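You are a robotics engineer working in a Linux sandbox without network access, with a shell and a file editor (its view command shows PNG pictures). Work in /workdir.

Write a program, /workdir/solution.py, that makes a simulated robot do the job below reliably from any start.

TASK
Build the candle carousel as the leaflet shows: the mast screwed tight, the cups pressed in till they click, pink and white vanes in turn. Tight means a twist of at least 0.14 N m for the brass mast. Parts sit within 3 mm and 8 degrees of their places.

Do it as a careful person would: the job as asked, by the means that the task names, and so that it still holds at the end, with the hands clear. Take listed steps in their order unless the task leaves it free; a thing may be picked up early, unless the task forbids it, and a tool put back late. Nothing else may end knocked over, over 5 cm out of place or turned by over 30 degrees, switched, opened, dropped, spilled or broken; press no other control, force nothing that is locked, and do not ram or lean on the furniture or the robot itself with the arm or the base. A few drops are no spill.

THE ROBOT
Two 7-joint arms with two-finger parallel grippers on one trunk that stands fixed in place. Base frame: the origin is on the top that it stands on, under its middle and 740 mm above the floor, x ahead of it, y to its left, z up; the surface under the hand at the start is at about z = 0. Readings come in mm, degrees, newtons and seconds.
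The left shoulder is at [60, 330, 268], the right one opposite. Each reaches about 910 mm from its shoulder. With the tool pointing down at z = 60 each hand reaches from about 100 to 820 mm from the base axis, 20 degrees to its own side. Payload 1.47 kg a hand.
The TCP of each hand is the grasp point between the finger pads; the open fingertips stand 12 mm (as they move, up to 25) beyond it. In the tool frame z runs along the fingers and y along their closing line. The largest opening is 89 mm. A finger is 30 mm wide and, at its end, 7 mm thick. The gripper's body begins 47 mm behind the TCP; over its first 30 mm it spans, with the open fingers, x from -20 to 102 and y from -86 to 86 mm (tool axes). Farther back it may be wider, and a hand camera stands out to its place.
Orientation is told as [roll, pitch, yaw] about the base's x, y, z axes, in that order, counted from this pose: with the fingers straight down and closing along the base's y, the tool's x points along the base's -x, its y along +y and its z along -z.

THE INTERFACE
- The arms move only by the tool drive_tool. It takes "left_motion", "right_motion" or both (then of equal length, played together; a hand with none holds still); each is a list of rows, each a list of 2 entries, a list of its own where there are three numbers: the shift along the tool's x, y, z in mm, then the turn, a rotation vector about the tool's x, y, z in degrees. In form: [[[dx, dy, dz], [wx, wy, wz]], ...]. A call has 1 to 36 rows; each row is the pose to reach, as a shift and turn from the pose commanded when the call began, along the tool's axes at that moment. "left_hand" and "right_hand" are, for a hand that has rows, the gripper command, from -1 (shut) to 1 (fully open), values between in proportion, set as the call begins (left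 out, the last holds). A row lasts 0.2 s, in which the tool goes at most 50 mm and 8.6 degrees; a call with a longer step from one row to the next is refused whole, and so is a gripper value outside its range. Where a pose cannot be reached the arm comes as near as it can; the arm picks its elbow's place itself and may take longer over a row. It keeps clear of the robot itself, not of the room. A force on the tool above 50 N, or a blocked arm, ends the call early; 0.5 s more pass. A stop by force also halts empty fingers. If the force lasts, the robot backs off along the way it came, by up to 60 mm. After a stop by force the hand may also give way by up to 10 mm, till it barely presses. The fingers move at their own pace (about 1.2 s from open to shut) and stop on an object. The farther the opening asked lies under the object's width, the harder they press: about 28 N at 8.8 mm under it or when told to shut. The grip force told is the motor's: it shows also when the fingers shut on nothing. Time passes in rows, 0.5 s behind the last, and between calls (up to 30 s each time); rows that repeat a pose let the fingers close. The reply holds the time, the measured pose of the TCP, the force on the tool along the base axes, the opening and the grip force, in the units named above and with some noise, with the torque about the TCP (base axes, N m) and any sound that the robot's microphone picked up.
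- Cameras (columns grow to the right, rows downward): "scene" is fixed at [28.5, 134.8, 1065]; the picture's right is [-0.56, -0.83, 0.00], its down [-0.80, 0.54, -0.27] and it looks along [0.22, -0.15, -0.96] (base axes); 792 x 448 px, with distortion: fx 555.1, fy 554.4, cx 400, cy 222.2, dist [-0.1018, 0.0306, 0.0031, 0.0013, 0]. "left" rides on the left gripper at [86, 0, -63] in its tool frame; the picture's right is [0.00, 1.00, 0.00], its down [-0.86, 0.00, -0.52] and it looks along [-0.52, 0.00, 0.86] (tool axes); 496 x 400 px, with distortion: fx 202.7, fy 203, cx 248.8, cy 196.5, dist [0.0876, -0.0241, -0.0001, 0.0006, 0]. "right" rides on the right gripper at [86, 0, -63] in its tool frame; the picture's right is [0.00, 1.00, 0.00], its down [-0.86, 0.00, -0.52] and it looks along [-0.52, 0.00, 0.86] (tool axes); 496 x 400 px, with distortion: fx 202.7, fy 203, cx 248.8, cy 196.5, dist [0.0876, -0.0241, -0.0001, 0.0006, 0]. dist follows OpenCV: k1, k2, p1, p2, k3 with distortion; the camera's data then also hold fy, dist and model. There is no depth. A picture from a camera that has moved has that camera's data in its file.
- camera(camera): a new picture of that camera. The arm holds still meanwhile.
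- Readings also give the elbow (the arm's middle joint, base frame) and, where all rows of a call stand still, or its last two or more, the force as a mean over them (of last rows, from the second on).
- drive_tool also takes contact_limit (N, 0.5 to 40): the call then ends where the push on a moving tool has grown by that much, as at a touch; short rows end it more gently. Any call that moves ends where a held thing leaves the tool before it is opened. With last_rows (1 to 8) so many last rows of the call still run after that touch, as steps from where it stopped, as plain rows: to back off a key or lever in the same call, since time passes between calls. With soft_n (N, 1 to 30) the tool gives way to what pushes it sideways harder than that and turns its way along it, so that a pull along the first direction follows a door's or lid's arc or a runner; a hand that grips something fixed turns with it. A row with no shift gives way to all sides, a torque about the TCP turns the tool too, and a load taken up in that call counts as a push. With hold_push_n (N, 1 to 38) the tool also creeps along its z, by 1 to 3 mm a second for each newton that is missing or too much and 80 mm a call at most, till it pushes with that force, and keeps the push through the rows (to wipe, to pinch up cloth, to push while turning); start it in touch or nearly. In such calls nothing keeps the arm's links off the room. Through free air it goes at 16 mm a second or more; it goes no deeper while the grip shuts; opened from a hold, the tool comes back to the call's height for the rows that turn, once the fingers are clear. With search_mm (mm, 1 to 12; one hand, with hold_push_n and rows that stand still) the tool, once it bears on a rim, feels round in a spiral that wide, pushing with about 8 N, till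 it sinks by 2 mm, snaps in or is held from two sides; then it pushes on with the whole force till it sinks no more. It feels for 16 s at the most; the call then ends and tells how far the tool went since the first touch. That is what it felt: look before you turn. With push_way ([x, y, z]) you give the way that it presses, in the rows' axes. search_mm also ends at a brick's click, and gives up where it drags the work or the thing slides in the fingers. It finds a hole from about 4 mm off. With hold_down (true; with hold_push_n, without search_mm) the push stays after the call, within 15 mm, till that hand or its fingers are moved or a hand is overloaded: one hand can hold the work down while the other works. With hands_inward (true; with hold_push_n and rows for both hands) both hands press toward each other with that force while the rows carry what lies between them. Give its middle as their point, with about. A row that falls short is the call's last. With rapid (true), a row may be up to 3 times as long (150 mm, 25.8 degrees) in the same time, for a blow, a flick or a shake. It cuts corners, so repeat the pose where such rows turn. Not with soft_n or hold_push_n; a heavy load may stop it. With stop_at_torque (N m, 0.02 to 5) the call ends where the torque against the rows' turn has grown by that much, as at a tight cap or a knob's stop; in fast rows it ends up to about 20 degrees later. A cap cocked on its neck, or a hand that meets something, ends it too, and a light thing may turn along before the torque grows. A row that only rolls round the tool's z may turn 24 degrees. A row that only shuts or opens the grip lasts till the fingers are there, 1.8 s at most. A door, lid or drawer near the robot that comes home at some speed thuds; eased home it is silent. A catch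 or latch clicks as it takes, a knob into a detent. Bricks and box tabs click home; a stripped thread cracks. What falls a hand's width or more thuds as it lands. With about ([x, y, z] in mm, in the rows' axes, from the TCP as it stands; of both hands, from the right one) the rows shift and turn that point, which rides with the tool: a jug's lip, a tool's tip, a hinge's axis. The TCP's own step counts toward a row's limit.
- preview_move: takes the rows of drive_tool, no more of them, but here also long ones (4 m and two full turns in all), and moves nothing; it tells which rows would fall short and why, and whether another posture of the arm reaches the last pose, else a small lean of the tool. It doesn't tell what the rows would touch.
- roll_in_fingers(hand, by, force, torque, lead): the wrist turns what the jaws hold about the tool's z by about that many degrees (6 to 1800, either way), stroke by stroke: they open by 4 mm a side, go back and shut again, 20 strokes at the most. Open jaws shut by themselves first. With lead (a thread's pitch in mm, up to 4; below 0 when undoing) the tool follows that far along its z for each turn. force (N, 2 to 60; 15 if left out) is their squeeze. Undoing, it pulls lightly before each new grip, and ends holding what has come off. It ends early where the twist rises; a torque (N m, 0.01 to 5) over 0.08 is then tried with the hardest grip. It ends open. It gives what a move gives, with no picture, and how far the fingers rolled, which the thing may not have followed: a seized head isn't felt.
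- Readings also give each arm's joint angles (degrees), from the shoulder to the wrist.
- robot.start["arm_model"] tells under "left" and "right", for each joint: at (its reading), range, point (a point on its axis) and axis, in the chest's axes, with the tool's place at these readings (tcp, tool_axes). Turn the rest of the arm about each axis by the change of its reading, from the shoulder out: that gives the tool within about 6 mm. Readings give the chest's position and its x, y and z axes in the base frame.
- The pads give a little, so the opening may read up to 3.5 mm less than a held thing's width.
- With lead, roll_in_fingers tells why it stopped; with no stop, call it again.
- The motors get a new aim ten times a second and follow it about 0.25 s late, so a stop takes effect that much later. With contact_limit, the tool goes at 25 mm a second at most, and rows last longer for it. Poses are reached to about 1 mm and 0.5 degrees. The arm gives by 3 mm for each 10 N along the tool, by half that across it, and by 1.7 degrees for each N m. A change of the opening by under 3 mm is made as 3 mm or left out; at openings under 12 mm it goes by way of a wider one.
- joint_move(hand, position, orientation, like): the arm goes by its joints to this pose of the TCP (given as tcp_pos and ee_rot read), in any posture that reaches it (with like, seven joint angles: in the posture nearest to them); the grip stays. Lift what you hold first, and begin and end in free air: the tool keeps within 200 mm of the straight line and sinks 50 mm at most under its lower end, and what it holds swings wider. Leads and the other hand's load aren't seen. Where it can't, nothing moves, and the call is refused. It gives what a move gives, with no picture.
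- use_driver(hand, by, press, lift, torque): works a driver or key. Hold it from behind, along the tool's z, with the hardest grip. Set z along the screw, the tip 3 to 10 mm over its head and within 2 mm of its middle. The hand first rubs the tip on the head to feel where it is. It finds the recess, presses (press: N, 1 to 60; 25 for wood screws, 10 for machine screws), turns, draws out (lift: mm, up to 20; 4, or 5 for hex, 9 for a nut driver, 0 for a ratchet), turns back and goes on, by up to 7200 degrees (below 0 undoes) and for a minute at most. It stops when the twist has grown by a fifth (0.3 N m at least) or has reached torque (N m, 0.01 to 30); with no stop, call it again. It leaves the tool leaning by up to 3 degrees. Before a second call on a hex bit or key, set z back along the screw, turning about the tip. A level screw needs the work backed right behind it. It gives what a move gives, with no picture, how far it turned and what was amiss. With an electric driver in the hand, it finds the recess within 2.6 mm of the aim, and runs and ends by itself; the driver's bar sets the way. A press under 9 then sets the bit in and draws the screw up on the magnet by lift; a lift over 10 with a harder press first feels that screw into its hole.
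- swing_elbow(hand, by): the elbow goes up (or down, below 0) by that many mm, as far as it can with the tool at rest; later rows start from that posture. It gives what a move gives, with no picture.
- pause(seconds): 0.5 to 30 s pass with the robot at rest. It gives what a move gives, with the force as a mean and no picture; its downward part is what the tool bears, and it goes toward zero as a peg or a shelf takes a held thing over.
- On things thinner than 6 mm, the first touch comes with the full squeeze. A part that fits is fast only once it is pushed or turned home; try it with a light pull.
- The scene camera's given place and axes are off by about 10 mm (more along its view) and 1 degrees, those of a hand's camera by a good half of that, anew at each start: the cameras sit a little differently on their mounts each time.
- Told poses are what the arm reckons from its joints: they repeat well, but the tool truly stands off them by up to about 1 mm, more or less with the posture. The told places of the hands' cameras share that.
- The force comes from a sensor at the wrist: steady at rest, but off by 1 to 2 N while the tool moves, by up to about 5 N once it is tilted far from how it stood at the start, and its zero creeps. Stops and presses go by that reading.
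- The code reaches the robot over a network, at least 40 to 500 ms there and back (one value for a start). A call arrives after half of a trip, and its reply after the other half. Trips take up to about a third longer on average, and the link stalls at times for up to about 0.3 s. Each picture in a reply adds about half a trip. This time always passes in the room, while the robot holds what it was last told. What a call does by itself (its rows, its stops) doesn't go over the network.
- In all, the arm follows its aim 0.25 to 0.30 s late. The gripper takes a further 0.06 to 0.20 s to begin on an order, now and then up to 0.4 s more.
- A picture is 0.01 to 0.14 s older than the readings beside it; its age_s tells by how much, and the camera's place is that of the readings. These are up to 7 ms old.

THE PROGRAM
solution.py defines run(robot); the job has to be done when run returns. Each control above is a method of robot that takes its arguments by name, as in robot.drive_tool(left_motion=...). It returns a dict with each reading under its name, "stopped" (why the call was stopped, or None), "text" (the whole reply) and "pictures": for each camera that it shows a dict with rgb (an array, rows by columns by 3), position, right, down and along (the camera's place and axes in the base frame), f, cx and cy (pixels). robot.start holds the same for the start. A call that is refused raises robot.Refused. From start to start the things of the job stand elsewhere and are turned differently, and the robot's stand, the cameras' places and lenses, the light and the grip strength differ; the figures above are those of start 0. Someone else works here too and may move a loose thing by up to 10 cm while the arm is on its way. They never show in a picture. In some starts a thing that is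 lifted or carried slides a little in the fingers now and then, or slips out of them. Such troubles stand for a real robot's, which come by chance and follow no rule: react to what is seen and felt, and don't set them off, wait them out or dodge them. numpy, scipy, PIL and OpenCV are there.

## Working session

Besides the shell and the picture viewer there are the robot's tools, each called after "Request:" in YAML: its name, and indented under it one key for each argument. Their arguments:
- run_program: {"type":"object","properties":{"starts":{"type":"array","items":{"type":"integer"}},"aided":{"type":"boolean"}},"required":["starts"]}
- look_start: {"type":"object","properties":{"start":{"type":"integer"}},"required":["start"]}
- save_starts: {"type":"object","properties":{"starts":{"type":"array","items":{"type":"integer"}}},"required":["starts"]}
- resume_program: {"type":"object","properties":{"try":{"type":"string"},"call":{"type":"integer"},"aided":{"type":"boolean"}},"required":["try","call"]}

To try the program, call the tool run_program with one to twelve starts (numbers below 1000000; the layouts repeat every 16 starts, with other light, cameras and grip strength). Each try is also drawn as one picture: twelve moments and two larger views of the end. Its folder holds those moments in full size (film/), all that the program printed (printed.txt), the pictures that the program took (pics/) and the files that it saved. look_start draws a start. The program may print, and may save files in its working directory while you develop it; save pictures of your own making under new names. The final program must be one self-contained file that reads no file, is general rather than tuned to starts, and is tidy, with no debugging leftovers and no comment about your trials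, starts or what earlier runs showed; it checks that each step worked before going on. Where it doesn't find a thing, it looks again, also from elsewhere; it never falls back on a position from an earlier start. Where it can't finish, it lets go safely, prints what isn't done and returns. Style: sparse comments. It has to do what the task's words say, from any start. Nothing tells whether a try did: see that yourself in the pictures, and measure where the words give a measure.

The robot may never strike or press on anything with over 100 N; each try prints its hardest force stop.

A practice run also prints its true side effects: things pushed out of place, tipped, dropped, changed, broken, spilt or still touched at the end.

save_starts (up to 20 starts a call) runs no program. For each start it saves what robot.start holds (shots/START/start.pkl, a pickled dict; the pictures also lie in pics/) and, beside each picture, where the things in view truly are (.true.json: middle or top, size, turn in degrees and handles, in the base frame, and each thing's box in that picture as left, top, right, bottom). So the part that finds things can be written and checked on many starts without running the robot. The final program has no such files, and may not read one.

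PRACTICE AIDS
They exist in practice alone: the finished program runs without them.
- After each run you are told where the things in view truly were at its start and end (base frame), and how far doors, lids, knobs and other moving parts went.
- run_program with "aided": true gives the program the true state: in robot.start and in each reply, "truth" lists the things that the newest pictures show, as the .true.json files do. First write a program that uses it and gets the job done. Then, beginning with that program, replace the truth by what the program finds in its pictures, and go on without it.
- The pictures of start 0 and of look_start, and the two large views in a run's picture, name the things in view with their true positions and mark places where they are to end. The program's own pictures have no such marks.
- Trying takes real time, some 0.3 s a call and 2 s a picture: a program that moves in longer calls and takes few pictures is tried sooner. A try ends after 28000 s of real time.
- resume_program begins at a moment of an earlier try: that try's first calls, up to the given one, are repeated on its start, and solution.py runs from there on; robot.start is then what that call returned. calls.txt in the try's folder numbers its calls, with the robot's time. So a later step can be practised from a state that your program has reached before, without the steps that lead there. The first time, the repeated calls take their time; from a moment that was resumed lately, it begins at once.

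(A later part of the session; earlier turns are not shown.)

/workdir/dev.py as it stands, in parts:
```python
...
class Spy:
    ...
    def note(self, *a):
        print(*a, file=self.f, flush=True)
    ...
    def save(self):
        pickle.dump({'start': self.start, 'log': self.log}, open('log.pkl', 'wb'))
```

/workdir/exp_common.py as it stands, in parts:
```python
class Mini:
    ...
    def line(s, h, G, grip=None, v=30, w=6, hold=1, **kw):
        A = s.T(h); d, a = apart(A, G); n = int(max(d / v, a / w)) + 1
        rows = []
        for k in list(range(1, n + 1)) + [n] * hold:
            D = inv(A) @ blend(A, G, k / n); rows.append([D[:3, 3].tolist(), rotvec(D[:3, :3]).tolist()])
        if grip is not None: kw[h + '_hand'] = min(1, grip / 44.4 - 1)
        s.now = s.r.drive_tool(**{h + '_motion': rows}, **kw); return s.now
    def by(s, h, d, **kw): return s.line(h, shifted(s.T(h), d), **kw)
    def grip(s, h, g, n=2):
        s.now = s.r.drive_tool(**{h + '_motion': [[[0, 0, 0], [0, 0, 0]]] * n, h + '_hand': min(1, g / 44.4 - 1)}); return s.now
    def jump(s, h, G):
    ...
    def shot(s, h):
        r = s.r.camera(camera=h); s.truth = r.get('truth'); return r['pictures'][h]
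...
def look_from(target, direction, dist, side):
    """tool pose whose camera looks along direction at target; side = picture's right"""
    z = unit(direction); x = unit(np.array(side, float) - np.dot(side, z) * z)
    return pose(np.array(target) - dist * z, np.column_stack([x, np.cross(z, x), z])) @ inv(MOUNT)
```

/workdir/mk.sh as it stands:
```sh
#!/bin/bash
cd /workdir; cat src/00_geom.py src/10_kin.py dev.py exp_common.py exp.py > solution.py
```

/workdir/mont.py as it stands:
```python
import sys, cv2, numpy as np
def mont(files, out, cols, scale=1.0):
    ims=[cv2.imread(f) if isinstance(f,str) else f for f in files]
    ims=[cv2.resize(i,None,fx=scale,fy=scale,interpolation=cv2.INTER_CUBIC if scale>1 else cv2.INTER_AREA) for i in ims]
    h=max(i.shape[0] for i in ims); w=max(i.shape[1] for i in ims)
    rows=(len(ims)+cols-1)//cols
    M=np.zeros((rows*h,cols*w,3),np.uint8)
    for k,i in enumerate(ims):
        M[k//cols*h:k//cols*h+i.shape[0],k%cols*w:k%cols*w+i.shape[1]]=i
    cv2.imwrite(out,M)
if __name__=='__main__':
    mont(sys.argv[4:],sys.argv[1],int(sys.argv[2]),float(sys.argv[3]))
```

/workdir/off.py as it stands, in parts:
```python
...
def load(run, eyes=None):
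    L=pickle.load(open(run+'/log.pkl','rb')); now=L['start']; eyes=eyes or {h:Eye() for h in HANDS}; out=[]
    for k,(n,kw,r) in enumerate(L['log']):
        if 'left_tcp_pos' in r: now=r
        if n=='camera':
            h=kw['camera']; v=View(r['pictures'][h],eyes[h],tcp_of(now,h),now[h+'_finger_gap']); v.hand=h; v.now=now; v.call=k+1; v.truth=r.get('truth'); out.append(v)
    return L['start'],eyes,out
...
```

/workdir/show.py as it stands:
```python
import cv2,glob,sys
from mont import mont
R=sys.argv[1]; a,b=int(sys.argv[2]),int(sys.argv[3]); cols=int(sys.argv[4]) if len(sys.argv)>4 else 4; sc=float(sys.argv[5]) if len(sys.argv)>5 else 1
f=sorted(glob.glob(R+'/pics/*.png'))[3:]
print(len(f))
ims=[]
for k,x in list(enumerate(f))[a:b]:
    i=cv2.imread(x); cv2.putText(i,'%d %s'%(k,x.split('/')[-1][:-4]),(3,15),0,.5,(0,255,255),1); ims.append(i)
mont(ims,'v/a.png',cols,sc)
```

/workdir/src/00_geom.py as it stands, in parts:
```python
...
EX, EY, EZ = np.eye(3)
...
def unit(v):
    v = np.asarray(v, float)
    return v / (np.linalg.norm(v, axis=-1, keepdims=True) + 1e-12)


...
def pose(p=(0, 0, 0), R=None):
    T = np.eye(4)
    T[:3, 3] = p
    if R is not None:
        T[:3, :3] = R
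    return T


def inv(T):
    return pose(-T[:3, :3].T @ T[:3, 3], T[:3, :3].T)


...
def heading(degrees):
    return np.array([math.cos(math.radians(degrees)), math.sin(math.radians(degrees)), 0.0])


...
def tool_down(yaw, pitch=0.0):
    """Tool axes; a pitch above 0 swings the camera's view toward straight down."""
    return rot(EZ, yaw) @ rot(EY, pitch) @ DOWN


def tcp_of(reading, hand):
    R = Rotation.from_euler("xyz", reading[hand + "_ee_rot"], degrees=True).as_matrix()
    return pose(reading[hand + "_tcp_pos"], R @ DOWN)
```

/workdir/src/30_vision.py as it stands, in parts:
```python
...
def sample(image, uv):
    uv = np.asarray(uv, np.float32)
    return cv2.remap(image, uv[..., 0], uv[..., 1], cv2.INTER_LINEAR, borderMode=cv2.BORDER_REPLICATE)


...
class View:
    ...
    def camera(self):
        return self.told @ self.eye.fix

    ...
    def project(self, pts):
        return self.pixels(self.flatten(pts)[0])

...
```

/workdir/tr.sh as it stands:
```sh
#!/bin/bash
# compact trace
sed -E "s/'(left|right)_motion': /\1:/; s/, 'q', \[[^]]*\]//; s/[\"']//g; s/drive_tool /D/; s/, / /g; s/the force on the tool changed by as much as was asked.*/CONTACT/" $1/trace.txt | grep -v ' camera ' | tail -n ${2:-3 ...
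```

```bash
cd /workdir && cat > t3.py <<'E'
exec(open('off.py').read())
st,eyes,V=load('runs/012_start0')
fit([],[View(st['pictures']['left'],eyes['left'],tcp_of(st,'left'),88.8)],reaches=(30,30,15,8,4,2),eyes=[eyes['left']])
fit([],[View(st['pictures']['right'],eyes['right'],tcp_of(st,'right'),88.8)],reaches=(30,30,15,8,4,2),eyes=[eyes['right']])
cam=inv(tcp_of(st,'right'))@View(st['pictures']['right'],eyes['right']).camera
print(cam)
ims=[]
for v in V:
    T=tcp_of(v.now,'right'); g=round(v.now['right_finger_gap'])
    c=T@np.array([0,0,-100,1.]); 
    ax=unit(np.cross(EZ,c[:3]-v.camera[:3,3])); 
    # rectify on the plane through the tool axis that faces the camera
    a=T[:3,0] if abs(T[:3,0]@ax)>0.6 else T[:3,1]
    s=2.2; A,B=np.meshgrid(np.arange(-110,130,1/s),np.arange(-270,35,1/s))
    X=T[:3,3]+A[...,None]*a+B[...,None]*T[:3,2]
    im=sample(v.rgb[...,::-1].copy(),v.project(X)); im=(255*(im/255.)**.6).astype(np.uint8)
    for x in range(-100,130,20):
        cv2.putText(im,str(x),(int((x+110)*s)-8,12),0,.35,(255,0,0),1)
        for z in range(-260,35,20): cv2.circle(im,(int((x+110)*s),int((z+270)*s)),1,(0,0,255),-1)
    for z in range(-260,35,20): cv2.putText(im,str(z),(0,int((z+270)*s)+4),0,.35,(255,0,0),1)
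    ims.append(im)
mont([ims[i] for i in (0,2,3,4,5,8)],'v/a.png',3)
E
python t3.py
```

```text
[[  0.    -0.86  -0.5   82.82]
 [  1.     0.     0.    -0.31]
 [  0.    -0.5    0.86 -63.27]
 [  0.     0.     0.     1.  ]]
```

View /workdir/v/a.png

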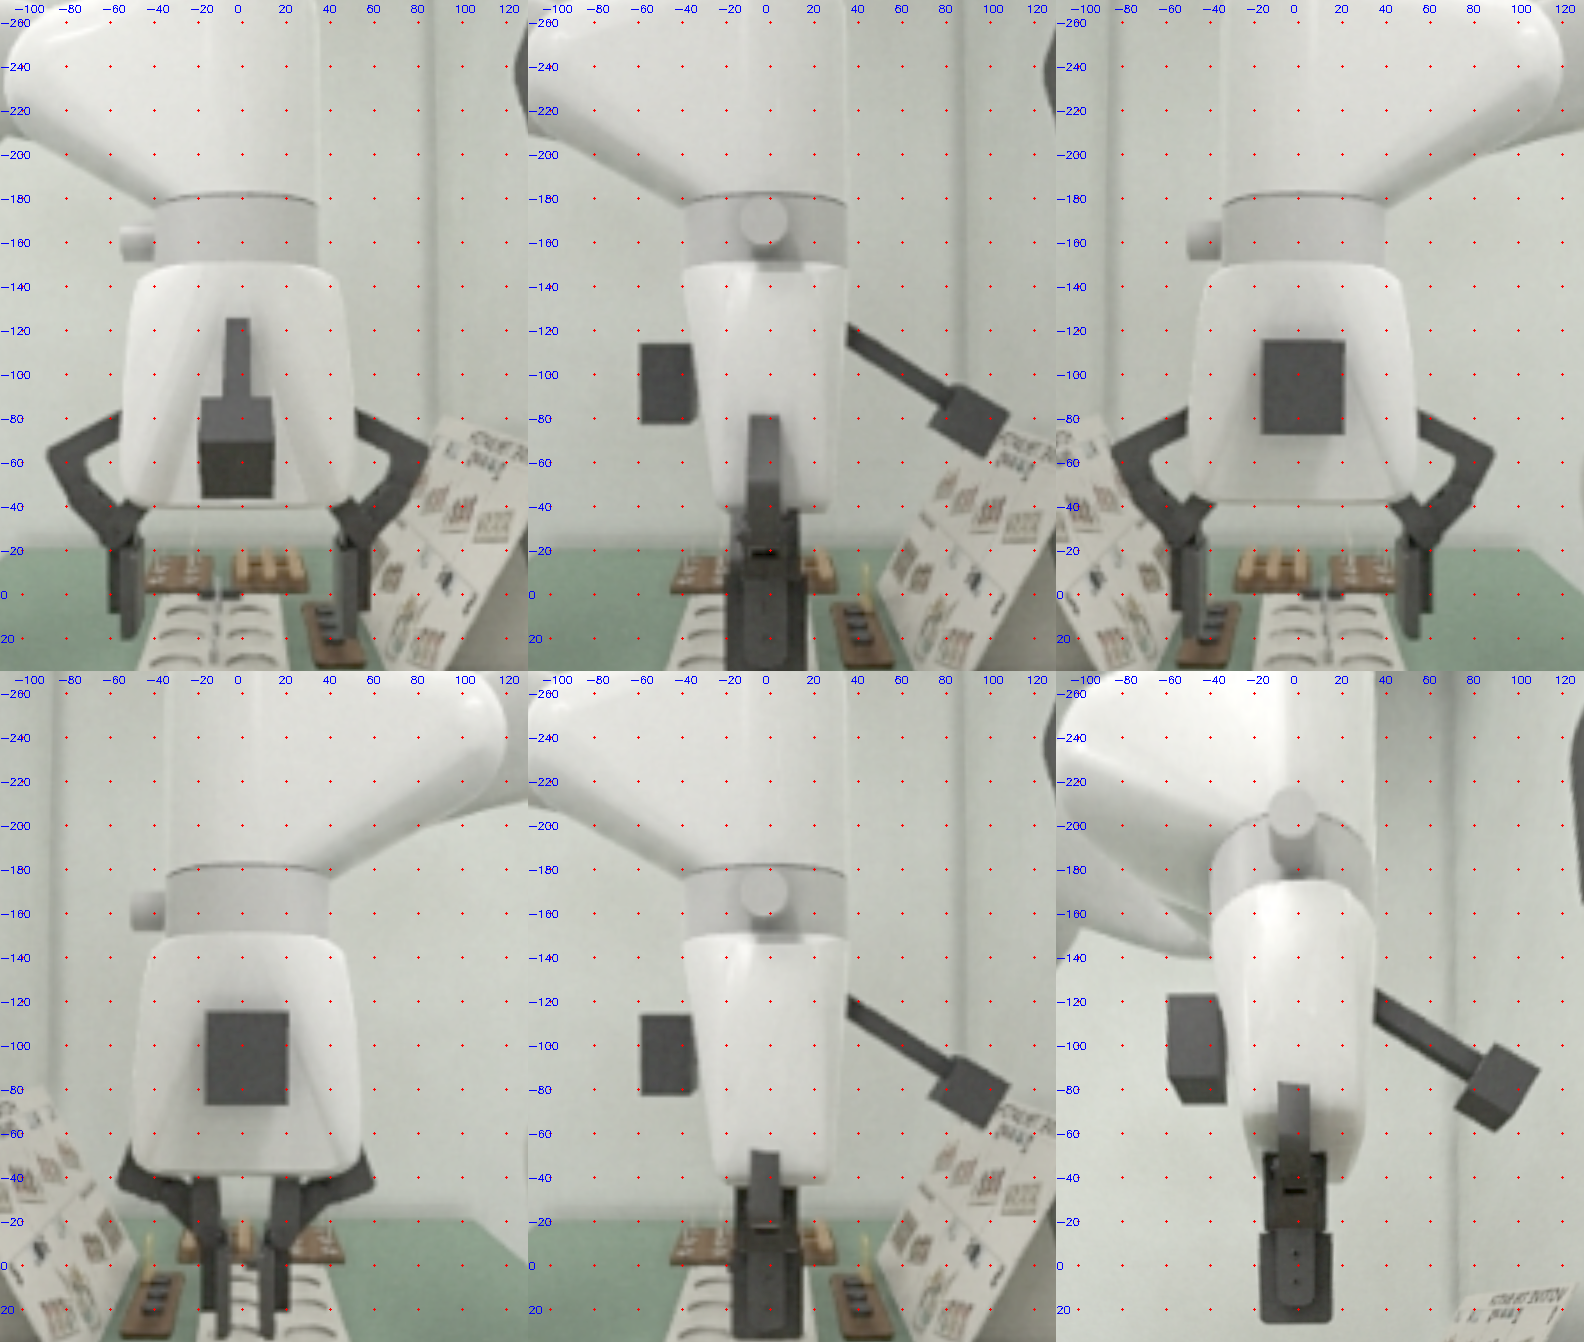

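```bash
cd /workdir && tail -n 3 runs/011_start0/calls.txt && cat > exp.py <<'E'
def run(robot):
    m = Mini(robot); r = m.r
    def at(p, z, yaw, pitch=0): return pose([p[0], p[1], z], tool_down(yaw, pitch))
    def tell(*names):
        m.shot('scene')
        for t in m.truth:
            if any(n in t['name'] for n in names): r.note('   TRUTH', t['name'], t['centre'], t['yaw'], t['tilt'], t['foot_top_z'])
    def via(p, local, yaw, pitch):
        R = tool_down(yaw, pitch); return pose(np.array(p, float) - R @ local, R)
    Z = [0, 0, 0]; B = np.array([327, 86, 0.])
    try:
        h = 'left'
        m.by(h, 60 * m.T(h)[:3, 0] * [1, 1, 0] + [0, 0, 20]); m.by(h, [0, 0, 200])
        L = [10, 0, 21.2]
        m.line(h, via([377, 364, 150], L, 90, -41), grip=75); m.shot(h)
        m.line(h, via([377, 364, 17.5], L, 90, -41), v=15); m.grip(h, 0, 5); m.shot(h)
        m.by(h, [0, 0, 185]); m.line(h, via(B + [0, 0, 197], L, 90, -41)); m.shot(h)
        m.line(h, via(B + [0, 0, 50], L, 90, -41), v=5, contact_limit=4); m.shot(h)
        m.grip(h, 72, 3); m.by(h, [0, -70, 60]); m.by(h, [0, 0, 150]); tell('deck', 'base', 'mast')
        # cup
        m.line(h, at([152, 154], 270, 140), grip=36); m.line(h, at([152, 154], 90, 140)); m.shot(h)
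        m.line(h, at([152, 154], 39, 140), v=10); m.grip(h, 0, 4); m.shot(h)
        m.by(h, [0, 0, 200]); m.line(h, at([200, 150], 250, 180))
        m.jump('right', look_from([200, 150, 225], [0, 1, -0.15], 130, [1, 0, 0])); m.shot('right')
        m.by('right', [0, -250, 100])
        H = B + 58 * heading(108)
        m.line(h, at(H, 250, 108 + 180 - 35, -8)); m.line(h, via(H + [0, 0, 45], [0, 0, 25], 108 + 180 - 35, -8)); m.shot(h)
        m.line(h, via(H + [0, 0, 20], [0, 0, 25], 108 + 180 - 35, -8), v=3, contact_limit=3); m.shot(h)
    finally:
        m.r.save()
E
./mk.sh
```

```text
60 218.9 s drive_tool
61 221.3 s drive_tool
62 221.6 s camera
```

Request:
resume_program:
  try: "011_start0"
  call: 62
  aided: true

```text
start 0: the program ran to its end; ended at 286 s after 32 calls; force stops 1, the hardest at 50 N; side effects: carousel cup is still touched; picture: runs/013_start0/film.png
truly, at the start (base frame, mm): carousel base middle [322.0, 78.0, 17.0], turned -104.0 degrees; toadstool deck middle [377.0, 364.0, 28.0], turned -92.0 degrees; red chime candle middle [276.0, 389.0, 39.0], turned -92.0 degrees; red chime candle middle [274.0, 349.0, 39.0], turned -92.0 degrees; red chime candle middle [273.0, 309.0, 39.0], turned -92.0 degrees; red chime candle middle [272.0, 269.0, 39.0], turned -92.0 degrees; rotor hub middle [229.0, -141.0, 46.0], turned -90.0 degrees; pink vane middle [429.0, -81.0, 31.0], turned -90.0 degrees; white vane middle [146.0, -131.0, 8.0], turned 101.0 degrees; pink vane middle [180.0, -35.0, 17.0], turned -72.0 degrees; white vane middle [263.0, -276.0, 15.0], turned -69.0 degrees; pink vane middle [317.0, -192.0, 24.0], turned 138.0 degrees; white vane middle [485.0, -201.0, 8.0], turned -138.0 degrees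; brass mast middle [380.0, 276.0, 92.0], turned -92.0 degrees; brass candle cup middle [100.0, 198.0, 13.0], turned -85.0 degrees; brass candle cup middle [142.0, 436.0, 13.0], turned 97.0 degrees
truly, at the end (base frame, mm): carousel base middle [327.0, 86.0, 17.0], turned -117.0 degrees; toadstool deck middle [327.0, 86.0, 68.0], turned -93.0 degrees; red chime candle middle [275.0, 389.0, 39.0], turned -92.0 degrees; red chime candle middle [274.0, 349.0, 39.0], turned -92.0 degrees; red chime candle middle [273.0, 309.0, 39.0], turned -92.0 degrees; red chime candle middle [272.0, 269.0, 39.0], turned -92.0 degrees; rotor hub middle [229.0, -141.0, 46.0], turned -88.0 degrees; pink vane middle [429.0, -81.0, 31.0], turned -90.0 degrees; white vane middle [146.0, -131.0, 8.0], turned 101.0 degrees; pink vane middle [180.0, -35.0, 17.0], turned -72.0 degrees; white vane middle [263.0, -276.0, 15.0], turned -68.0 degrees; pink vane middle [317.0, -192.0, 24.0], turned 138.0 degrees; white vane middle [485.0, -201.0, 8.0], turned -138.0 degrees; brass mast middle [327.0, 86.0, 102.0], turned -105.0 degrees; brass candle cup middle [100.0, 198.0, 13.0], turned -85.0 degrees; brass candle cup middle [142.0, 436.0, 13.0], turned 97.0 degrees
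```

```bash
cd /workdir && sed -i 's/| grep -v/| sed -E "s,push_way: \\[[^]]*\\],,; s,\\[\\[.*\\]\\],,; s,stops so far: [0-9]* the hardest at [0-9]* N,," | grep -v/' tr.sh && ./tr.sh runs/013_start0 40 260 && sed -i "s/\[3:\]/[(0 if len(sys.argv)>6 else 3):]/" show.py && python show.py runs/013_start0 0 14 4 0.8
```

```text
# 1 D{left:(3 )} t 223.1 ([278.1 35.3 74.7] [0.1 -26.0 44.9] F [-0.6 0.4 -0.1] M [-0.04 -0.1 -0.07] gap 40.0 0.0) []
# 2 D{left:(8 )} t 225.5 ([278.6 36.4 274.8] [0.0 -25.9 44.9] F [-0.6 0.3 -0.2] M [-0.04 -0.1 -0.07] gap 40.0 0.1) []
# 3 D{left:(13 ) left_hand: 0.6891891891891893} t 228.9 ([376.7 357.6 172.1] [0.6 -40.9 89.6] F [-0.8 0.5 -0.1] M [-0.08 -0.1 -0.12] gap 75.3 0.1) []
# 5 D{left:(10 )} t 232.1 ([378.4 357.7 39.8] [-0.2 -41.2 90.2] F [-0.9 0.2 -0.1] M [-0.06 -0.11 -0.12] gap 75.3 0.1) []
# 6 D{left:(5 ) left_hand: -1.0} t 234.5 ([378.3 357.6 40.1] [-0.2 -41.2 90.2] F [-0.9 0.3 0.0] M [-0.08 -0.12 -0.12] gap 58.0 27.6) []
# 8 D{left:(8 )} t 237.3 ([376.9 357.8 225.1] [-0.2 -41.2 90.2] F [-0.9 0.5 -0.5] M [-0.07 -0.12 -0.13] gap 58.0 27.7) []
# 9 D{left:(11 )} t 240.2 ([327.0 79.6 219.6] [-0.2 -41.2 90.2] F [-0.9 0.3 -0.3] M [-0.07 -0.1 -0.13] gap 58.0 28.0) []
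# 11 D{left:(31 ) contact_limit: 4} t 247.5 ([327.1 79.5 79.5] [0.2 -40.7 90.0] F [-0.7 0.6 -0.2] M [-0.11 -0.1 -0.11] gap 58.0 28.4) [ stopped in row 31 (left hand): CONTACT
# 13 D{left:(3 ) left_hand: 0.6216216216216217} t 249.7 ([327.1 79.4 79.7] [0.2 -40.8 90.0] F [-0.6 0.4 -0.1] M [-0.07 -0.08 -0.1] gap 71.7 0.1) []
# 14 D{left:(5 )} t 251.5 ([327.0 9.4 139.9] [0.2 -40.7 90.0] F [-0.7 0.3 -0.2] M [-0.06 -0.09 -0.11] gap 71.7 0.1) []
# 15 D{left:(6 )} t 253.5 ([327.1 8.8 290.3] [0.2 -40.7 90.0] F [-0.9 0.3 0.2] M [-0.1 -0.12 -0.13] gap 71.7 0.0) []
   TRUTH carousel base [327.0 86.0 17.0] -117.0 0 [0.0 33.0]
   TRUTH toadstool deck [327.0 86.0 68.0] -93.0 0 [52.0 84.0]
   TRUTH brass mast [327.0 86.0 102.0] -105.0 0 [22.0 182.0]
# 17 D{left:(12 ) left_hand: -0.18918918918918914} t 257.1 ([152.3 154.7 269.5] [-0.3 -0.2 139.8] F [-0.6 0.3 0.0] M [-0.03 -0.09 -0.02] gap 35.6 0.1) []
# 18 D{left:(7 )} t 259.5 ([151.7 153.3 90.0] [0.0 0.1 140.3] F [-0.6 0.3 0.1] M [-0.05 -0.09 -0.01] gap 35.6 0.0) []
# 20 D{left:(7 )} t 262.8 ([151.9 153.4 39.1] [0.1 0.0 139.8] F [-0.7 0.1 0.2] M [0.0 -0.11 -0.01] gap 35.6 0.0) []
# 21 D{left:(4 ) left_hand: -1.0} t 264.9 ([151.9 153.4 39.1] [0.1 0.0 139.8] F [-0.9 0.3 0.1] M [-0.03 -0.13 -0.01] gap 19.3 28.1) []
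# 23 D{left:(8 )} t 267.7 ([152.1 154.2 238.5] [0.1 0.0 139.8] F [-0.7 0.0 -0.5] M [0.01 -0.11 -0.01] gap 19.3 27.3) []
# 24 D{left:(8 )} t 270.1 ([200.0 149.7 250.8] [0.1 0.0 -179.8] F [-0.6 0.1 -0.4] M [-0.02 -0.09 -0.02] gap 19.3 28.1) []
# 25 joint_move {hand: right position: [200.0 113.17434145635823 189.04166706137497] orientation: [179.99999999992482 67.35869029250864 89.99999999993496] like: [62.9 -3.8 -2.3 148.3 152.7 81.1 76.6]} t 274.5 ([199.6 108.6 207.8] [127.6 49.5 43.9] F [0.1 0.6 0
# 27 D{right:(10 )} t 277.7 ([199.2 -141.7 306.8] [127.5 49.8 43.7] F [0.1 0.8 -0.2] M [0.07 -0.02 0.16] gap 88.8 0.0) [the right wrist leant on something up to 9 N hardest press of base trunk or arm so far: 49 N ]
# 28 D{left:(14 )} t 281.3 ([309.3 141.3 249.5] [0.3 -8.2 -106.9] F [-1.0 0.3 -0.1] M [-0.04 -0.15 0.02] gap 19.3 28.3) [hardest press of base trunk or arm so far: 49 N ]
# 29 D{left:(7 )} t 283.5 ([308.7 145.4 70.8] [-0.2 -8.1 -106.9] F [-0.8 0.2 0.0] M [-0.01 -0.12 0.02] gap 19.3 27.7) [hardest press of base trunk or arm so far: 49 N ]
# 31 D{left:(10 ) contact_limit: 3} t 285.8 ([309.9 145.1 59.5] [-0.1 -8.1 -107.0] F [-1.1 0.2 -0.3] M [-0.02 -0.16 0.02] gap 19.3 27.7) [hardest press of base trunk or arm so far: 49 N  stopped in row 6 (left hand): CONTACT
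8
```

View /workdir/v/a.png

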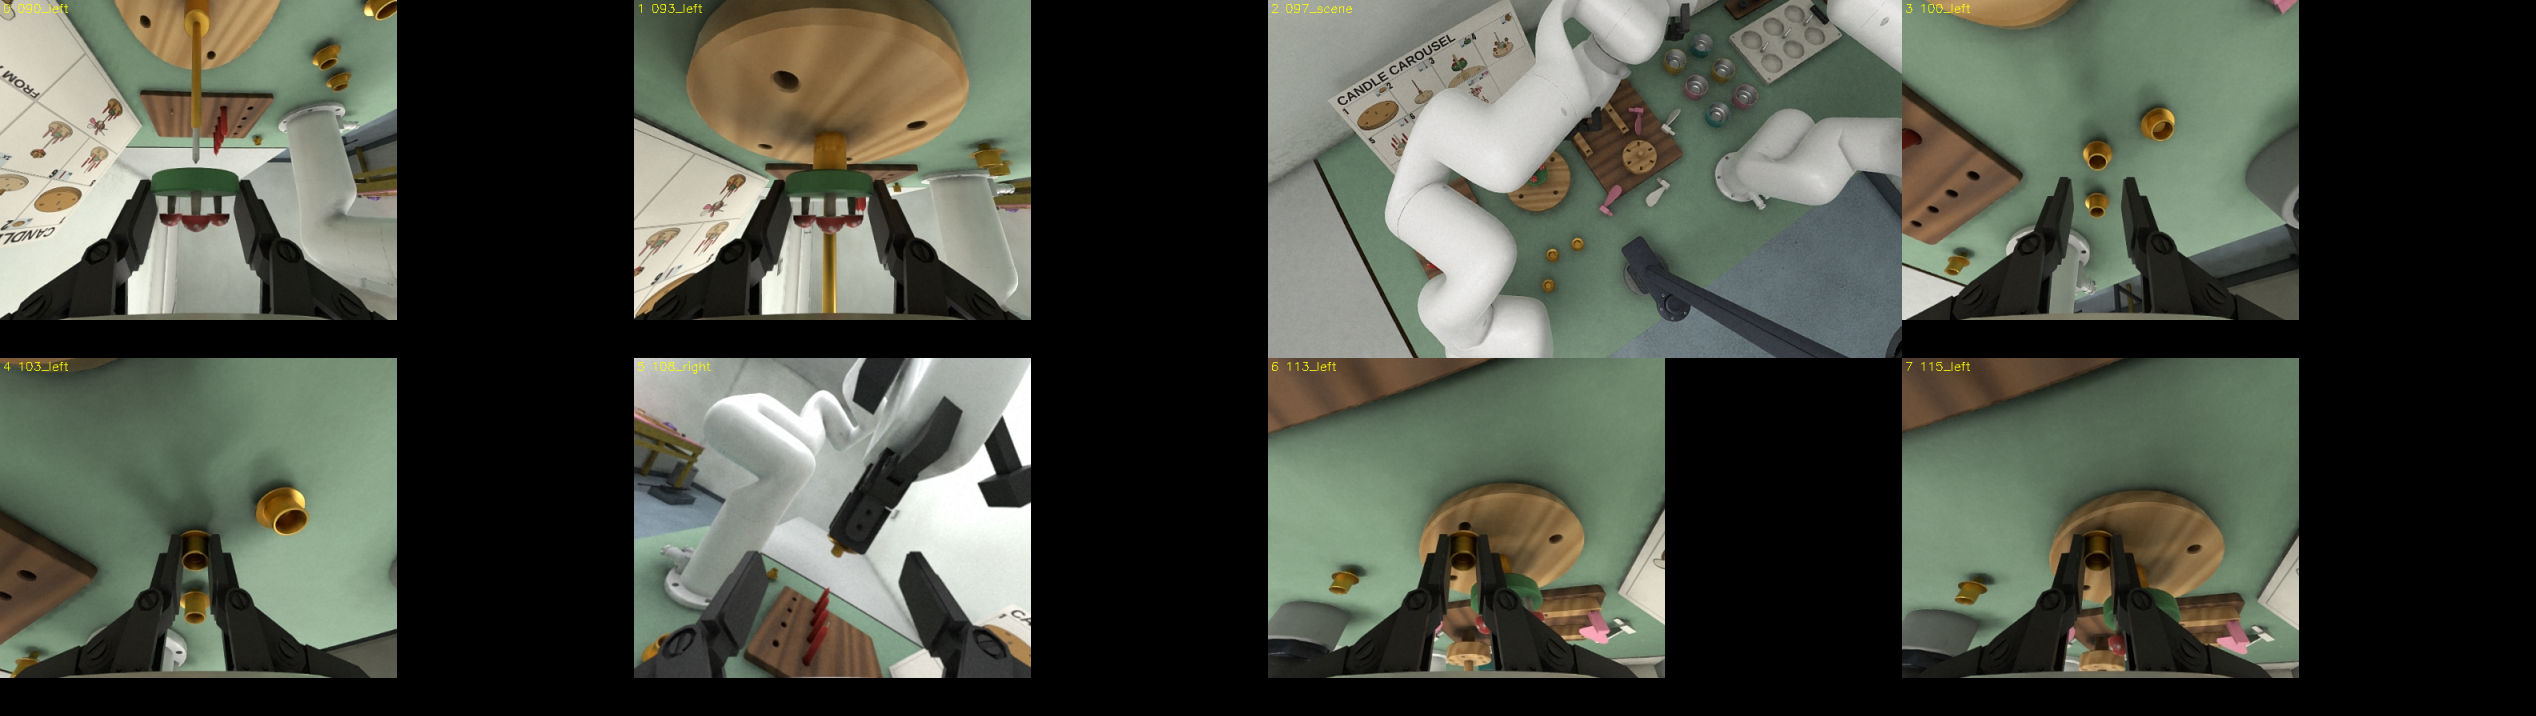

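```bash
cd /workdir && tail -n 2 runs/013_start0/calls.txt && cat > exp.py <<'E'
def run(robot):
    m = Mini(robot); r = m.r
    def at(p, z, yaw, pitch=0): return pose([p[0], p[1], z], tool_down(yaw, pitch))
    def tell(*names):
        m.shot('scene')
        for t in m.truth:
            if any(n in t['name'] for n in names): r.note('   TRUTH', t['name'], t['centre'], t['yaw'], t['tilt'], t['foot_top_z'])
    Z = [0, 0, 0]; B = np.array([327, 86, 0.])
    try:
        h = 'left'
        H = B + 58 * heading(108); Y = 108 + 180 - 35
        m.by(h, [0, 0, 10]); m.line(h, at(H, 66, Y)); m.shot(h)
        m.line(h, at(H, 45, Y), v=2, contact_limit=3); m.shot(h)
        m.now = r.drive_tool(left_motion=[[Z, Z]] * 8, hold_push_n=8); m.shot(h)
        m.now = r.drive_tool(left_motion=[[Z, Z]] * 8, hold_push_n=14)
        m.now = r.drive_tool(left_motion=[[Z, Z]] * 8, hold_push_n=20)
        m.now = r.drive_tool(left_motion=[[Z, Z]] * 8, hold_push_n=30); m.shot(h)
        m.grip(h, 32, 3); m.by(h, [0, 0, 40]); m.shot(h); m.by(h, [0, 0, 160]); tell('cup')
        P = [272, 269]
        m.line(h, at(P, 250, 180), grip=26); m.line(h, at(P, 130, 180)); m.shot(h); m.line(h, at(P, 70, 180)); m.grip(h, 0, 4); m.shot(h)
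        m.by(h, [0, 0, 160]); m.line(h, at(H, 230, Y)); m.line(h, at(H, 68 + 48, Y)); m.shot(h)
        m.line(h, at(H, 68 + 20, Y), v=2, contact_limit=3); m.shot(h)
        m.now = r.drive_tool(left_motion=[[Z, Z]] * 8, hold_push_n=6)
        m.now = r.drive_tool(left_motion=[[Z, Z]] * 8, hold_push_n=12)
        m.grip(h, 28, 3); m.by(h, [0, 0, 60]); m.shot(h); m.by(h, [0, 0, 100]); tell('candle')
    finally:
        m.r.save()
E
./mk.sh
```

```text
93 285.8 s drive_tool
94 286.1 s camera
```

Request:
resume_program:
  try: "013_start0"
  call: 94
  aided: true

```text
start 0: the program ran to its end; ended at 341 s after 35 calls; force stops 0; side effects: none; picture: runs/014_start0/film.png
truly, at the start (base frame, mm): carousel base middle [322.0, 78.0, 17.0], turned -104.0 degrees; toadstool deck middle [377.0, 364.0, 28.0], turned -92.0 degrees; red chime candle middle [276.0, 389.0, 39.0], turned -92.0 degrees; red chime candle middle [274.0, 349.0, 39.0], turned -92.0 degrees; red chime candle middle [273.0, 309.0, 39.0], turned -92.0 degrees; red chime candle middle [272.0, 269.0, 39.0], turned -92.0 degrees; rotor hub middle [229.0, -141.0, 46.0], turned -90.0 degrees; pink vane middle [429.0, -81.0, 31.0], turned -90.0 degrees; white vane middle [146.0, -131.0, 8.0], turned 101.0 degrees; pink vane middle [180.0, -35.0, 17.0], turned -72.0 degrees; white vane middle [263.0, -276.0, 15.0], turned -69.0 degrees; pink vane middle [317.0, -192.0, 24.0], turned 138.0 degrees; white vane middle [485.0, -201.0, 8.0], turned -138.0 degrees; brass mast middle [380.0, 276.0, 92.0], turned -92.0 degrees; brass candle cup middle [100.0, 198.0, 13.0], turned -85.0 degrees; brass candle cup middle [142.0, 436.0, 13.0], turned 97.0 degrees
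truly, at the end (base frame, mm): carousel base middle [327.0, 86.0, 17.0], turned -117.0 degrees; toadstool deck middle [327.0, 86.0, 68.0], turned -93.0 degrees; red chime candle middle [275.0, 389.0, 39.0], turned -92.0 degrees; red chime candle middle [274.0, 349.0, 39.0], turned -92.0 degrees; red chime candle middle [273.0, 310.0, 39.0], turned -92.0 degrees; red chime candle middle [309.0, 141.0, 62.0], turned -19.0 degrees; rotor hub middle [229.0, -141.0, 46.0], turned -88.0 degrees; pink vane middle [429.0, -81.0, 31.0], turned -90.0 degrees; white vane middle [146.0, -131.0, 8.0], turned 101.0 degrees; pink vane middle [180.0, -35.0, 17.0], turned -72.0 degrees; white vane middle [263.0, -276.0, 15.0], turned -68.0 degrees; pink vane middle [317.0, -192.0, 24.0], turned 138.0 degrees; white vane middle [485.0, -201.0, 8.0], turned -138.0 degrees; brass mast middle [327.0, 86.0, 102.0], turned -105.0 degrees; brass candle cup middle [100.0, 198.0, 13.0], turned -85.0 degrees; brass candle cup middle [142.0, 436.0, 13.0], turned 97.0 degrees
```

```bash
cd /workdir && sed -i 's/s,stops so far: \[0-9\]\* the hardest at \[0-9\]\* N,,/&; s,hardest press of base trunk or arm so far: [0-9]* N,,/' tr.sh; ./tr.sh runs/014_start0 40 230; cat > show.py <<'E'
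import cv2,glob,sys
from mont import mont
R=sys.argv[1]; a,b=int(sys.argv[2]),int(sys.argv[3]); cols=int(sys.argv[4]) if len(sys.argv)>4 else 4; sc=float(sys.argv[5]) if len(sys.argv)>5 else 1
f=[x for x in sorted(glob.glob(R+'/pics/*.png')) if 'scene' not in x and '/000_' not in x]
print(len(f))
ims=[]
for k,x in list(enumerate(f))[a:b]:
    i=cv2.imread(x)
    if len(sys.argv)>6: i=i[80:320,130:370].copy()
    cv2.putText(i,'%d %s'%(k,x.split('/')[-1][:-4]),(3,15),0,.5,(0,255,255),1); ims.append(i)
mont(ims,'v/a.png',cols,sc)
E
python show.py runs/014_start0 0 14 5 1.3 c
```

```text
# 1 D{left:(2 )} t 287.4 ([309.8 145.2 69.1] [-0.1 -8.1 -106.9] F [-0.7 0.3 -0.1] M [-0.02 -0.1 0.01] gap 19.3 28.1) [ ]
# 2 D{left:(3 )} t 288.8 ([309.4 140.8 65.9] [-0.1 0.4 -107.4] F [-0.7 -0.1 0.0] M [0.02 -0.11 -0.01] gap 19.3 28.3) [ ]
# 4 D{left:(12 ) contact_limit: 3} t 291.8 ([308.9 140.8 53.3] [-0.1 0.4 -106.8] F [-1.3 0.5 0.6] M [-0.02 -0.17 -0.01] gap 19.3 27.6) [  stopped in row 9 (left hand): CONTACT
# 6 D{left:(8 ) hold_push_n: 8} t 294.5 ([309.0 140.8 53.1] [-0.1 0.4 -106.9] F [-3.9 2.7 9.0] M [0.04 -0.07 -0.02] gap 19.3 28.3) [ ]
# 8 D{left:(8 ) hold_push_n: 14} t 297.3 ([309.2 140.6 52.8] [-0.2 0.4 -106.9] F [-5.8 4.2 14.5] M [0.06 -0.04 -0.01] gap 19.3 27.8) [ ]
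# 9 D{left:(8 ) hold_push_n: 20} t 299.7 ([308.7 140.6 50.5] [-0.2 0.3 -106.9] F [-6.8 5.1 18.6] M [0.04 -0.02 -0.02] gap 19.3 28.0) [heard: snap  ]
# 10 D{left:(8 ) hold_push_n: 30} t 302.1 ([308.9 140.4 50.4] [-0.3 0.4 -107.0] F [-11.1 8.1 29.9] M [0.14 0.05 -0.04] gap 19.3 28.2) [ ]
# 12 D{left:(3 ) left_hand: -0.2792792792792792} t 305.1 ([308.5 140.8 50.4] [-0.2 0.4 -107.0] F [-1.1 0.3 0.2] M [-0.05 -0.17 -0.01] gap 31.9 0.1) [ ]
# 13 D{left:(3 )} t 306.5 ([308.2 141.3 80.4] [0.0 0.1 -107.0] F [-1.0 0.2 0.0] M [-0.03 -0.14 -0.01] gap 31.9 0.2) [ ]
# 15 D{left:(7 )} t 309.1 ([308.5 141.7 240.0] [0.0 0.1 -107.0] F [-1.0 0.3 0.2] M [-0.04 -0.16 -0.01] gap 31.9 0.1) [ ]
   TRUTH brass candle cup [100.0 198.0 13.0] -85.0 0 [0.0 26.0]
   TRUTH brass candle cup [142.0 436.0 13.0] 97.0 0 [0.0 26.0]
# 17 D{left:(14 ) left_hand: -0.4144144144144144} t 313.1 ([272.1 268.9 250.4] [0.2 -0.2 -179.9] F [-0.8 0.2 0.2] M [-0.03 -0.12 -0.01] gap 26.0 0.1) [ ]
# 18 D{left:(6 )} t 315.1 ([272.4 269.6 129.7] [0.0 0.3 -179.9] F [-1.0 0.2 0.0] M [-0.03 -0.16 -0.01] gap 26.0 0.1) [ ]
# 20 D{left:(3 )} t 316.9 ([272.1 269.0 70.5] [-0.2 -0.1 179.7] F [-0.5 0.0 0.2] M [0.0 -0.11 -0.01] gap 26.0 0.0) [ ]
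# 21 D{left:(4 ) left_hand: -1.0} t 319.0 ([272.0 269.1 70.2] [-0.1 0.0 179.8] F [-1.2 0.2 0.0] M [-0.02 -0.19 -0.01] gap 12.9 27.8) [ ]
# 23 D{left:(7 )} t 321.6 ([272.2 269.1 229.8] [-0.1 0.0 179.8] F [-1.0 0.1 0.0] M [-0.01 -0.15 -0.01] gap 12.9 28.4) [ ]
# 24 D{left:(14 )} t 325.2 ([309.4 141.2 230.3] [-0.2 0.1 -106.8] F [-1.0 0.3 -0.1] M [-0.04 -0.15 -0.01] gap 12.9 27.3) [ ]
# 25 D{left:(5 )} t 327.0 ([309.0 141.1 116.4] [0.0 0.1 -107.3] F [-1.0 0.3 0.0] M [-0.03 -0.16 -0.01] gap 12.9 27.6) [ ]
# 27 D{left:(16 ) contact_limit: 3} t 329.8 ([309.2 141.3 104.6] [0.0 0.1 -107.4] F [-1.2 0.2 -0.1] M [-0.02 -0.18 -0.02] gap 12.9 27.7) [  stopped in row 8 (left hand): CONTACT
# 29 D{left:(8 ) hold_push_n: 6} t 332.5 ([309.0 141.1 93.4] [0.0 -0.2 -106.9] F [-2.8 2.6 6.0] M [0.11 -0.05 -0.03] gap 12.9 28.0) [ ]
# 30 D{left:(8 ) hold_push_n: 12} t 334.9 ([309.5 140.9 93.4] [-0.1 -0.2 -106.9] F [-4.5 3.7 11.2] M [0.17 0.04 -0.02] gap 13.2 28.1) [ ]
# 31 D{left:(3 ) left_hand: -0.36936936936936937} t 337.1 ([309.3 140.9 93.5] [-0.1 -0.1 -106.9] F [-0.9 0.5 0.1] M [-0.07 -0.13 -0.01] gap 27.7 0.1) [ ]
# 32 D{left:(4 )} t 338.7 ([308.4 141.1 149.2] [-0.1 -0.1 -106.9] F [-0.9 0.4 -0.1] M [-0.05 -0.14 -0.01] gap 27.7 0.1) [ ]
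# 34 D{left:(5 )} t 340.9 ([308.7 140.8 248.8] [-0.1 -0.2 -106.9] F [-1.0 0.1 0.0] M [0.0 -0.15 -0.01] gap 27.7 0.0) [ ]
   TRUTH red chime candle [275.0 389.0 39.0] -92.0 0 [2.0 75.0]
   TRUTH red chime candle [274.0 349.0 39.0] -92.0 0 [2.0 75.0]
   TRUTH red chime candle [273.0 310.0 39.0] -92.0 0 [2.0 75.0]
   TRUTH red chime candle [309.0 141.0 62.0] -19.0 0 [25.0 98.0]
   TRUTH brass candle cup [100.0 198.0 13.0] -85.0 0 [0.0 26.0]
   TRUTH brass candle cup [142.0 436.0 13.0] 97.0 0 [0.0 26.0]
11
```

View /workdir/v/a.png

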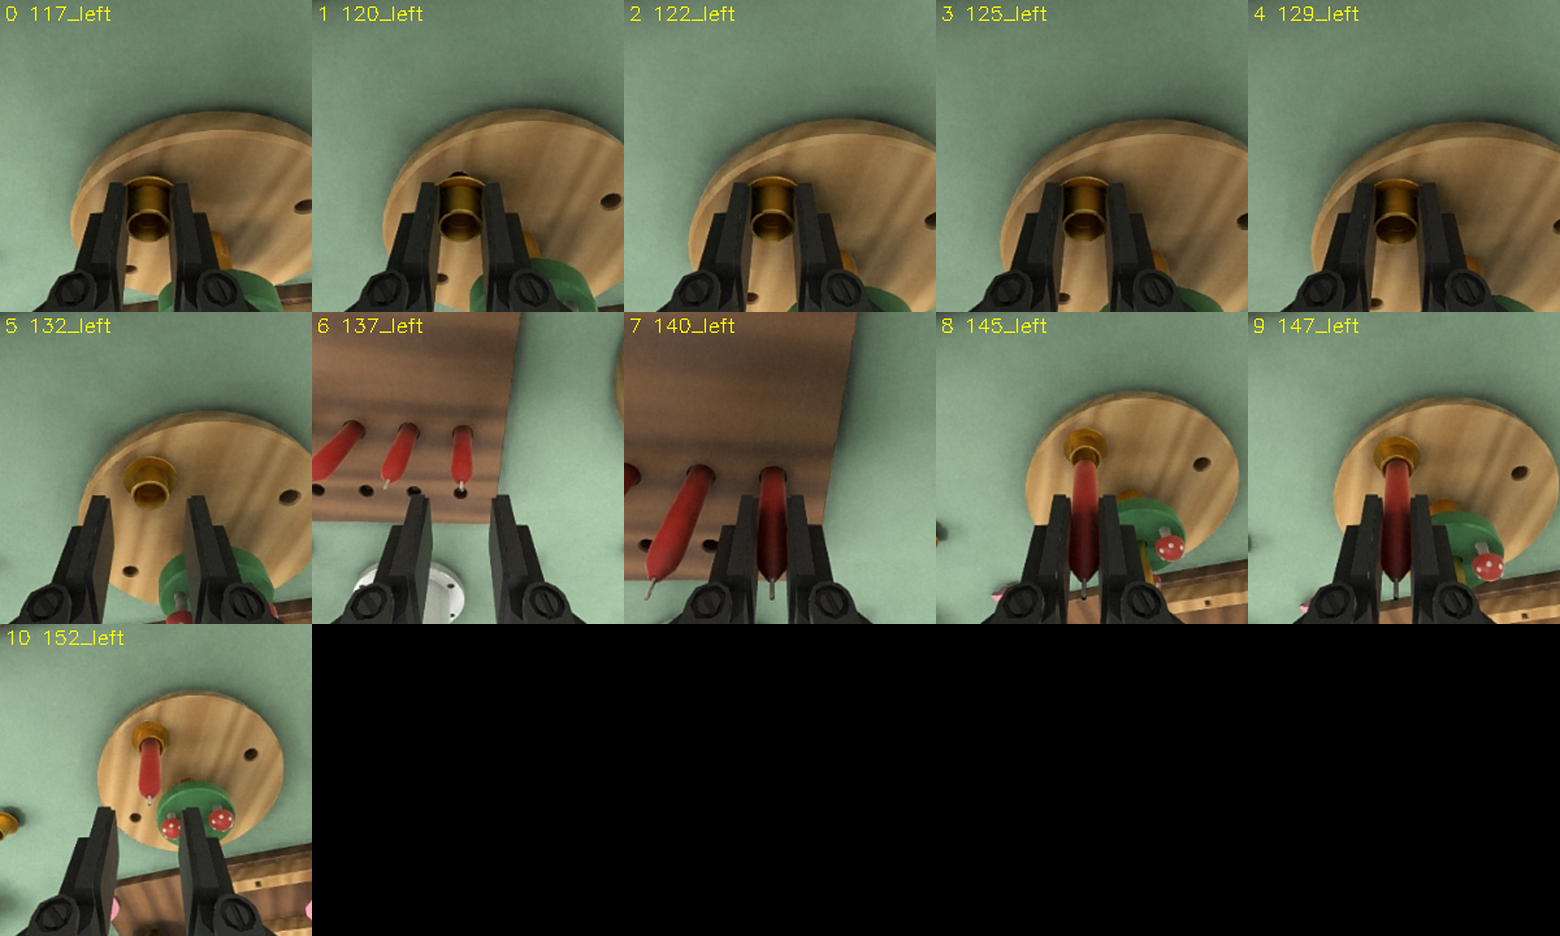

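```bash
cd /workdir && ./tr.sh runs/006_start0 200 170 | sed -n 3,8p; tail -n 1 runs/014_start0/calls.txt; cat > exp.py <<'E'
def run(robot):
    m = Mini(robot); r = m.r
    def at(p, z, yaw, pitch=0): return pose([p[0], p[1], z], tool_down(yaw, pitch))
    def tell(*names):
        m.shot('scene')
        for t in m.truth:
            if any(n in t['name'] for n in names): r.note('   TRUTH', t['name'], t['centre'], t['yaw'], t['tilt'], t['foot_top_z'])
    Z = [0, 0, 0]; B = np.array([327, 86, 0.])
    try:
        m.by('left', [0, 0, 100]); m.by('left', [0, 350, 0])
        h = 'right'; P = [229, -141]
        m.by(h, [100, -50, 60]); m.jump(h, at(P, 340, -170)); m.line(h, at(P, 140, -170), grip=36); m.shot(h)
        m.line(h, at(P, 83, -170), v=15); m.grip(h, 0, 4); m.shot(h)
        m.by(h, [0, 0, 200]); m.line(h, at(B, 182 + 71 + 20, -170)); m.shot(h)
        m.line(h, at(B, 182 + 71 - 45, -170), v=3, contact_limit=2); m.shot(h)
        m.now = r.drive_tool(right_motion=[[Z, Z]] * 8, hold_push_n=3); m.shot(h)
        m.grip(h, 32, 3); m.shot(h); m.by(h, [0, 0, 60]); m.shot(h); tell('hub'); m.now = r.pause(seconds=5); tell('hub')
    finally:
        m.r.save()
E
./mk.sh
```

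```text
# 3 D{right:(8 ) right_hand: -0.32432432432432434} t 7.2 ([429.3 -47.7 104.8] [0.2 -0.1 -90.4] F [-0.3 0.1 0.2] M [-0.01 -0.04 0.01] gap 30.5 0.0) []
# 5 D{right:(6 )} t 9.6 ([428.6 -46.7 55.7] [-0.3 0.1 -89.8] F [-0.2 0.4 0.1] M [-0.06 -0.03 0.0] gap 30.5 0.0) []
# 6 D{right:(2 ) right_hand: -1.0} t 11.4 ([428.7 -46.6 55.8] [-0.2 0.1 -89.8] F [0.5 0.6 0.2] M [-0.06 -0.05 -0.01] gap 12.0 27.9) []
# 7 D{right:(10 )} t 14.2 ([428.1 -47.2 300.0] [0.3 -0.1 -89.8] F [-0.2 0.3 -0.1] M [-0.05 -0.04 0.0] gap 12.0 27.6) []
# 8 joint_move {hand: right position: [380.0 -60.0 355.0] orientation: [0.0 0.0 -89.99999999990997] like: [40.2 -11.4 -0.0 108.2 -0.0 83.2 -49.9]} t 15.3 ([379.4 -60.0 35
# 9 D{right:(4 )} t 16.9 ([380.2 0.7 325.7] [0.0 -0.1 -90.1] F [-0.2 0.1 0.5] M [-0.02 -0.04 0.0] gap 12.0 28.0) []
129 341.2 s camera
```

Request:
resume_program:
  try: "014_start0"
  call: 129
  aided: true

```text
start 0: the program ran to its end; ended at 383 s after 23 calls; force stops 0; side effects: none; picture: runs/015_start0/film.png
truly, at the start (base frame, mm): carousel base middle [322.0, 78.0, 17.0], turned -104.0 degrees; toadstool deck middle [377.0, 364.0, 28.0], turned -92.0 degrees; red chime candle middle [276.0, 389.0, 39.0], turned -92.0 degrees; red chime candle middle [274.0, 349.0, 39.0], turned -92.0 degrees; red chime candle middle [273.0, 309.0, 39.0], turned -92.0 degrees; red chime candle middle [272.0, 269.0, 39.0], turned -92.0 degrees; rotor hub middle [229.0, -141.0, 46.0], turned -90.0 degrees; pink vane middle [429.0, -81.0, 31.0], turned -90.0 degrees; white vane middle [146.0, -131.0, 8.0], turned 101.0 degrees; pink vane middle [180.0, -35.0, 17.0], turned -72.0 degrees; white vane middle [263.0, -276.0, 15.0], turned -69.0 degrees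; pink vane middle [317.0, -192.0, 24.0], turned 138.0 degrees; white vane middle [485.0, -201.0, 8.0], turned -138.0 degrees; brass mast middle [380.0, 276.0, 92.0], turned -92.0 degrees; brass candle cup middle [100.0, 198.0, 13.0], turned -85.0 degrees; brass candle cup middle [142.0, 436.0, 13.0], turned 97.0 degrees
truly, at the end (base frame, mm): carousel base middle [327.0, 86.0, 17.0], turned -117.0 degrees; toadstool deck middle [327.0, 86.0, 68.0], turned -93.0 degrees; red chime candle middle [275.0, 389.0, 39.0], turned -92.0 degrees; red chime candle middle [274.0, 349.0, 39.0], turned -92.0 degrees; red chime candle middle [273.0, 310.0, 39.0], turned -92.0 degrees; red chime candle middle [309.0, 141.0, 62.0], turned -19.0 degrees; rotor hub middle [326.0, 86.0, 192.0], turned -88.0 degrees; pink vane middle [429.0, -81.0, 31.0], turned -90.0 degrees; white vane middle [146.0, -131.0, 8.0], turned 101.0 degrees; pink vane middle [179.0, -35.0, 17.0], turned -73.0 degrees; white vane middle [263.0, -276.0, 15.0], turned -68.0 degrees; pink vane middle [317.0, -192.0, 24.0], turned 138.0 degrees; white vane middle [485.0, -201.0, 8.0], turned -138.0 degrees; brass mast middle [327.0, 86.0, 102.0], turned -105.0 degrees; brass candle cup middle [100.0, 198.0, 13.0], turned -85.0 degrees; brass candle cup middle [142.0, 436.0, 13.0], turned 97.0 degrees
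```

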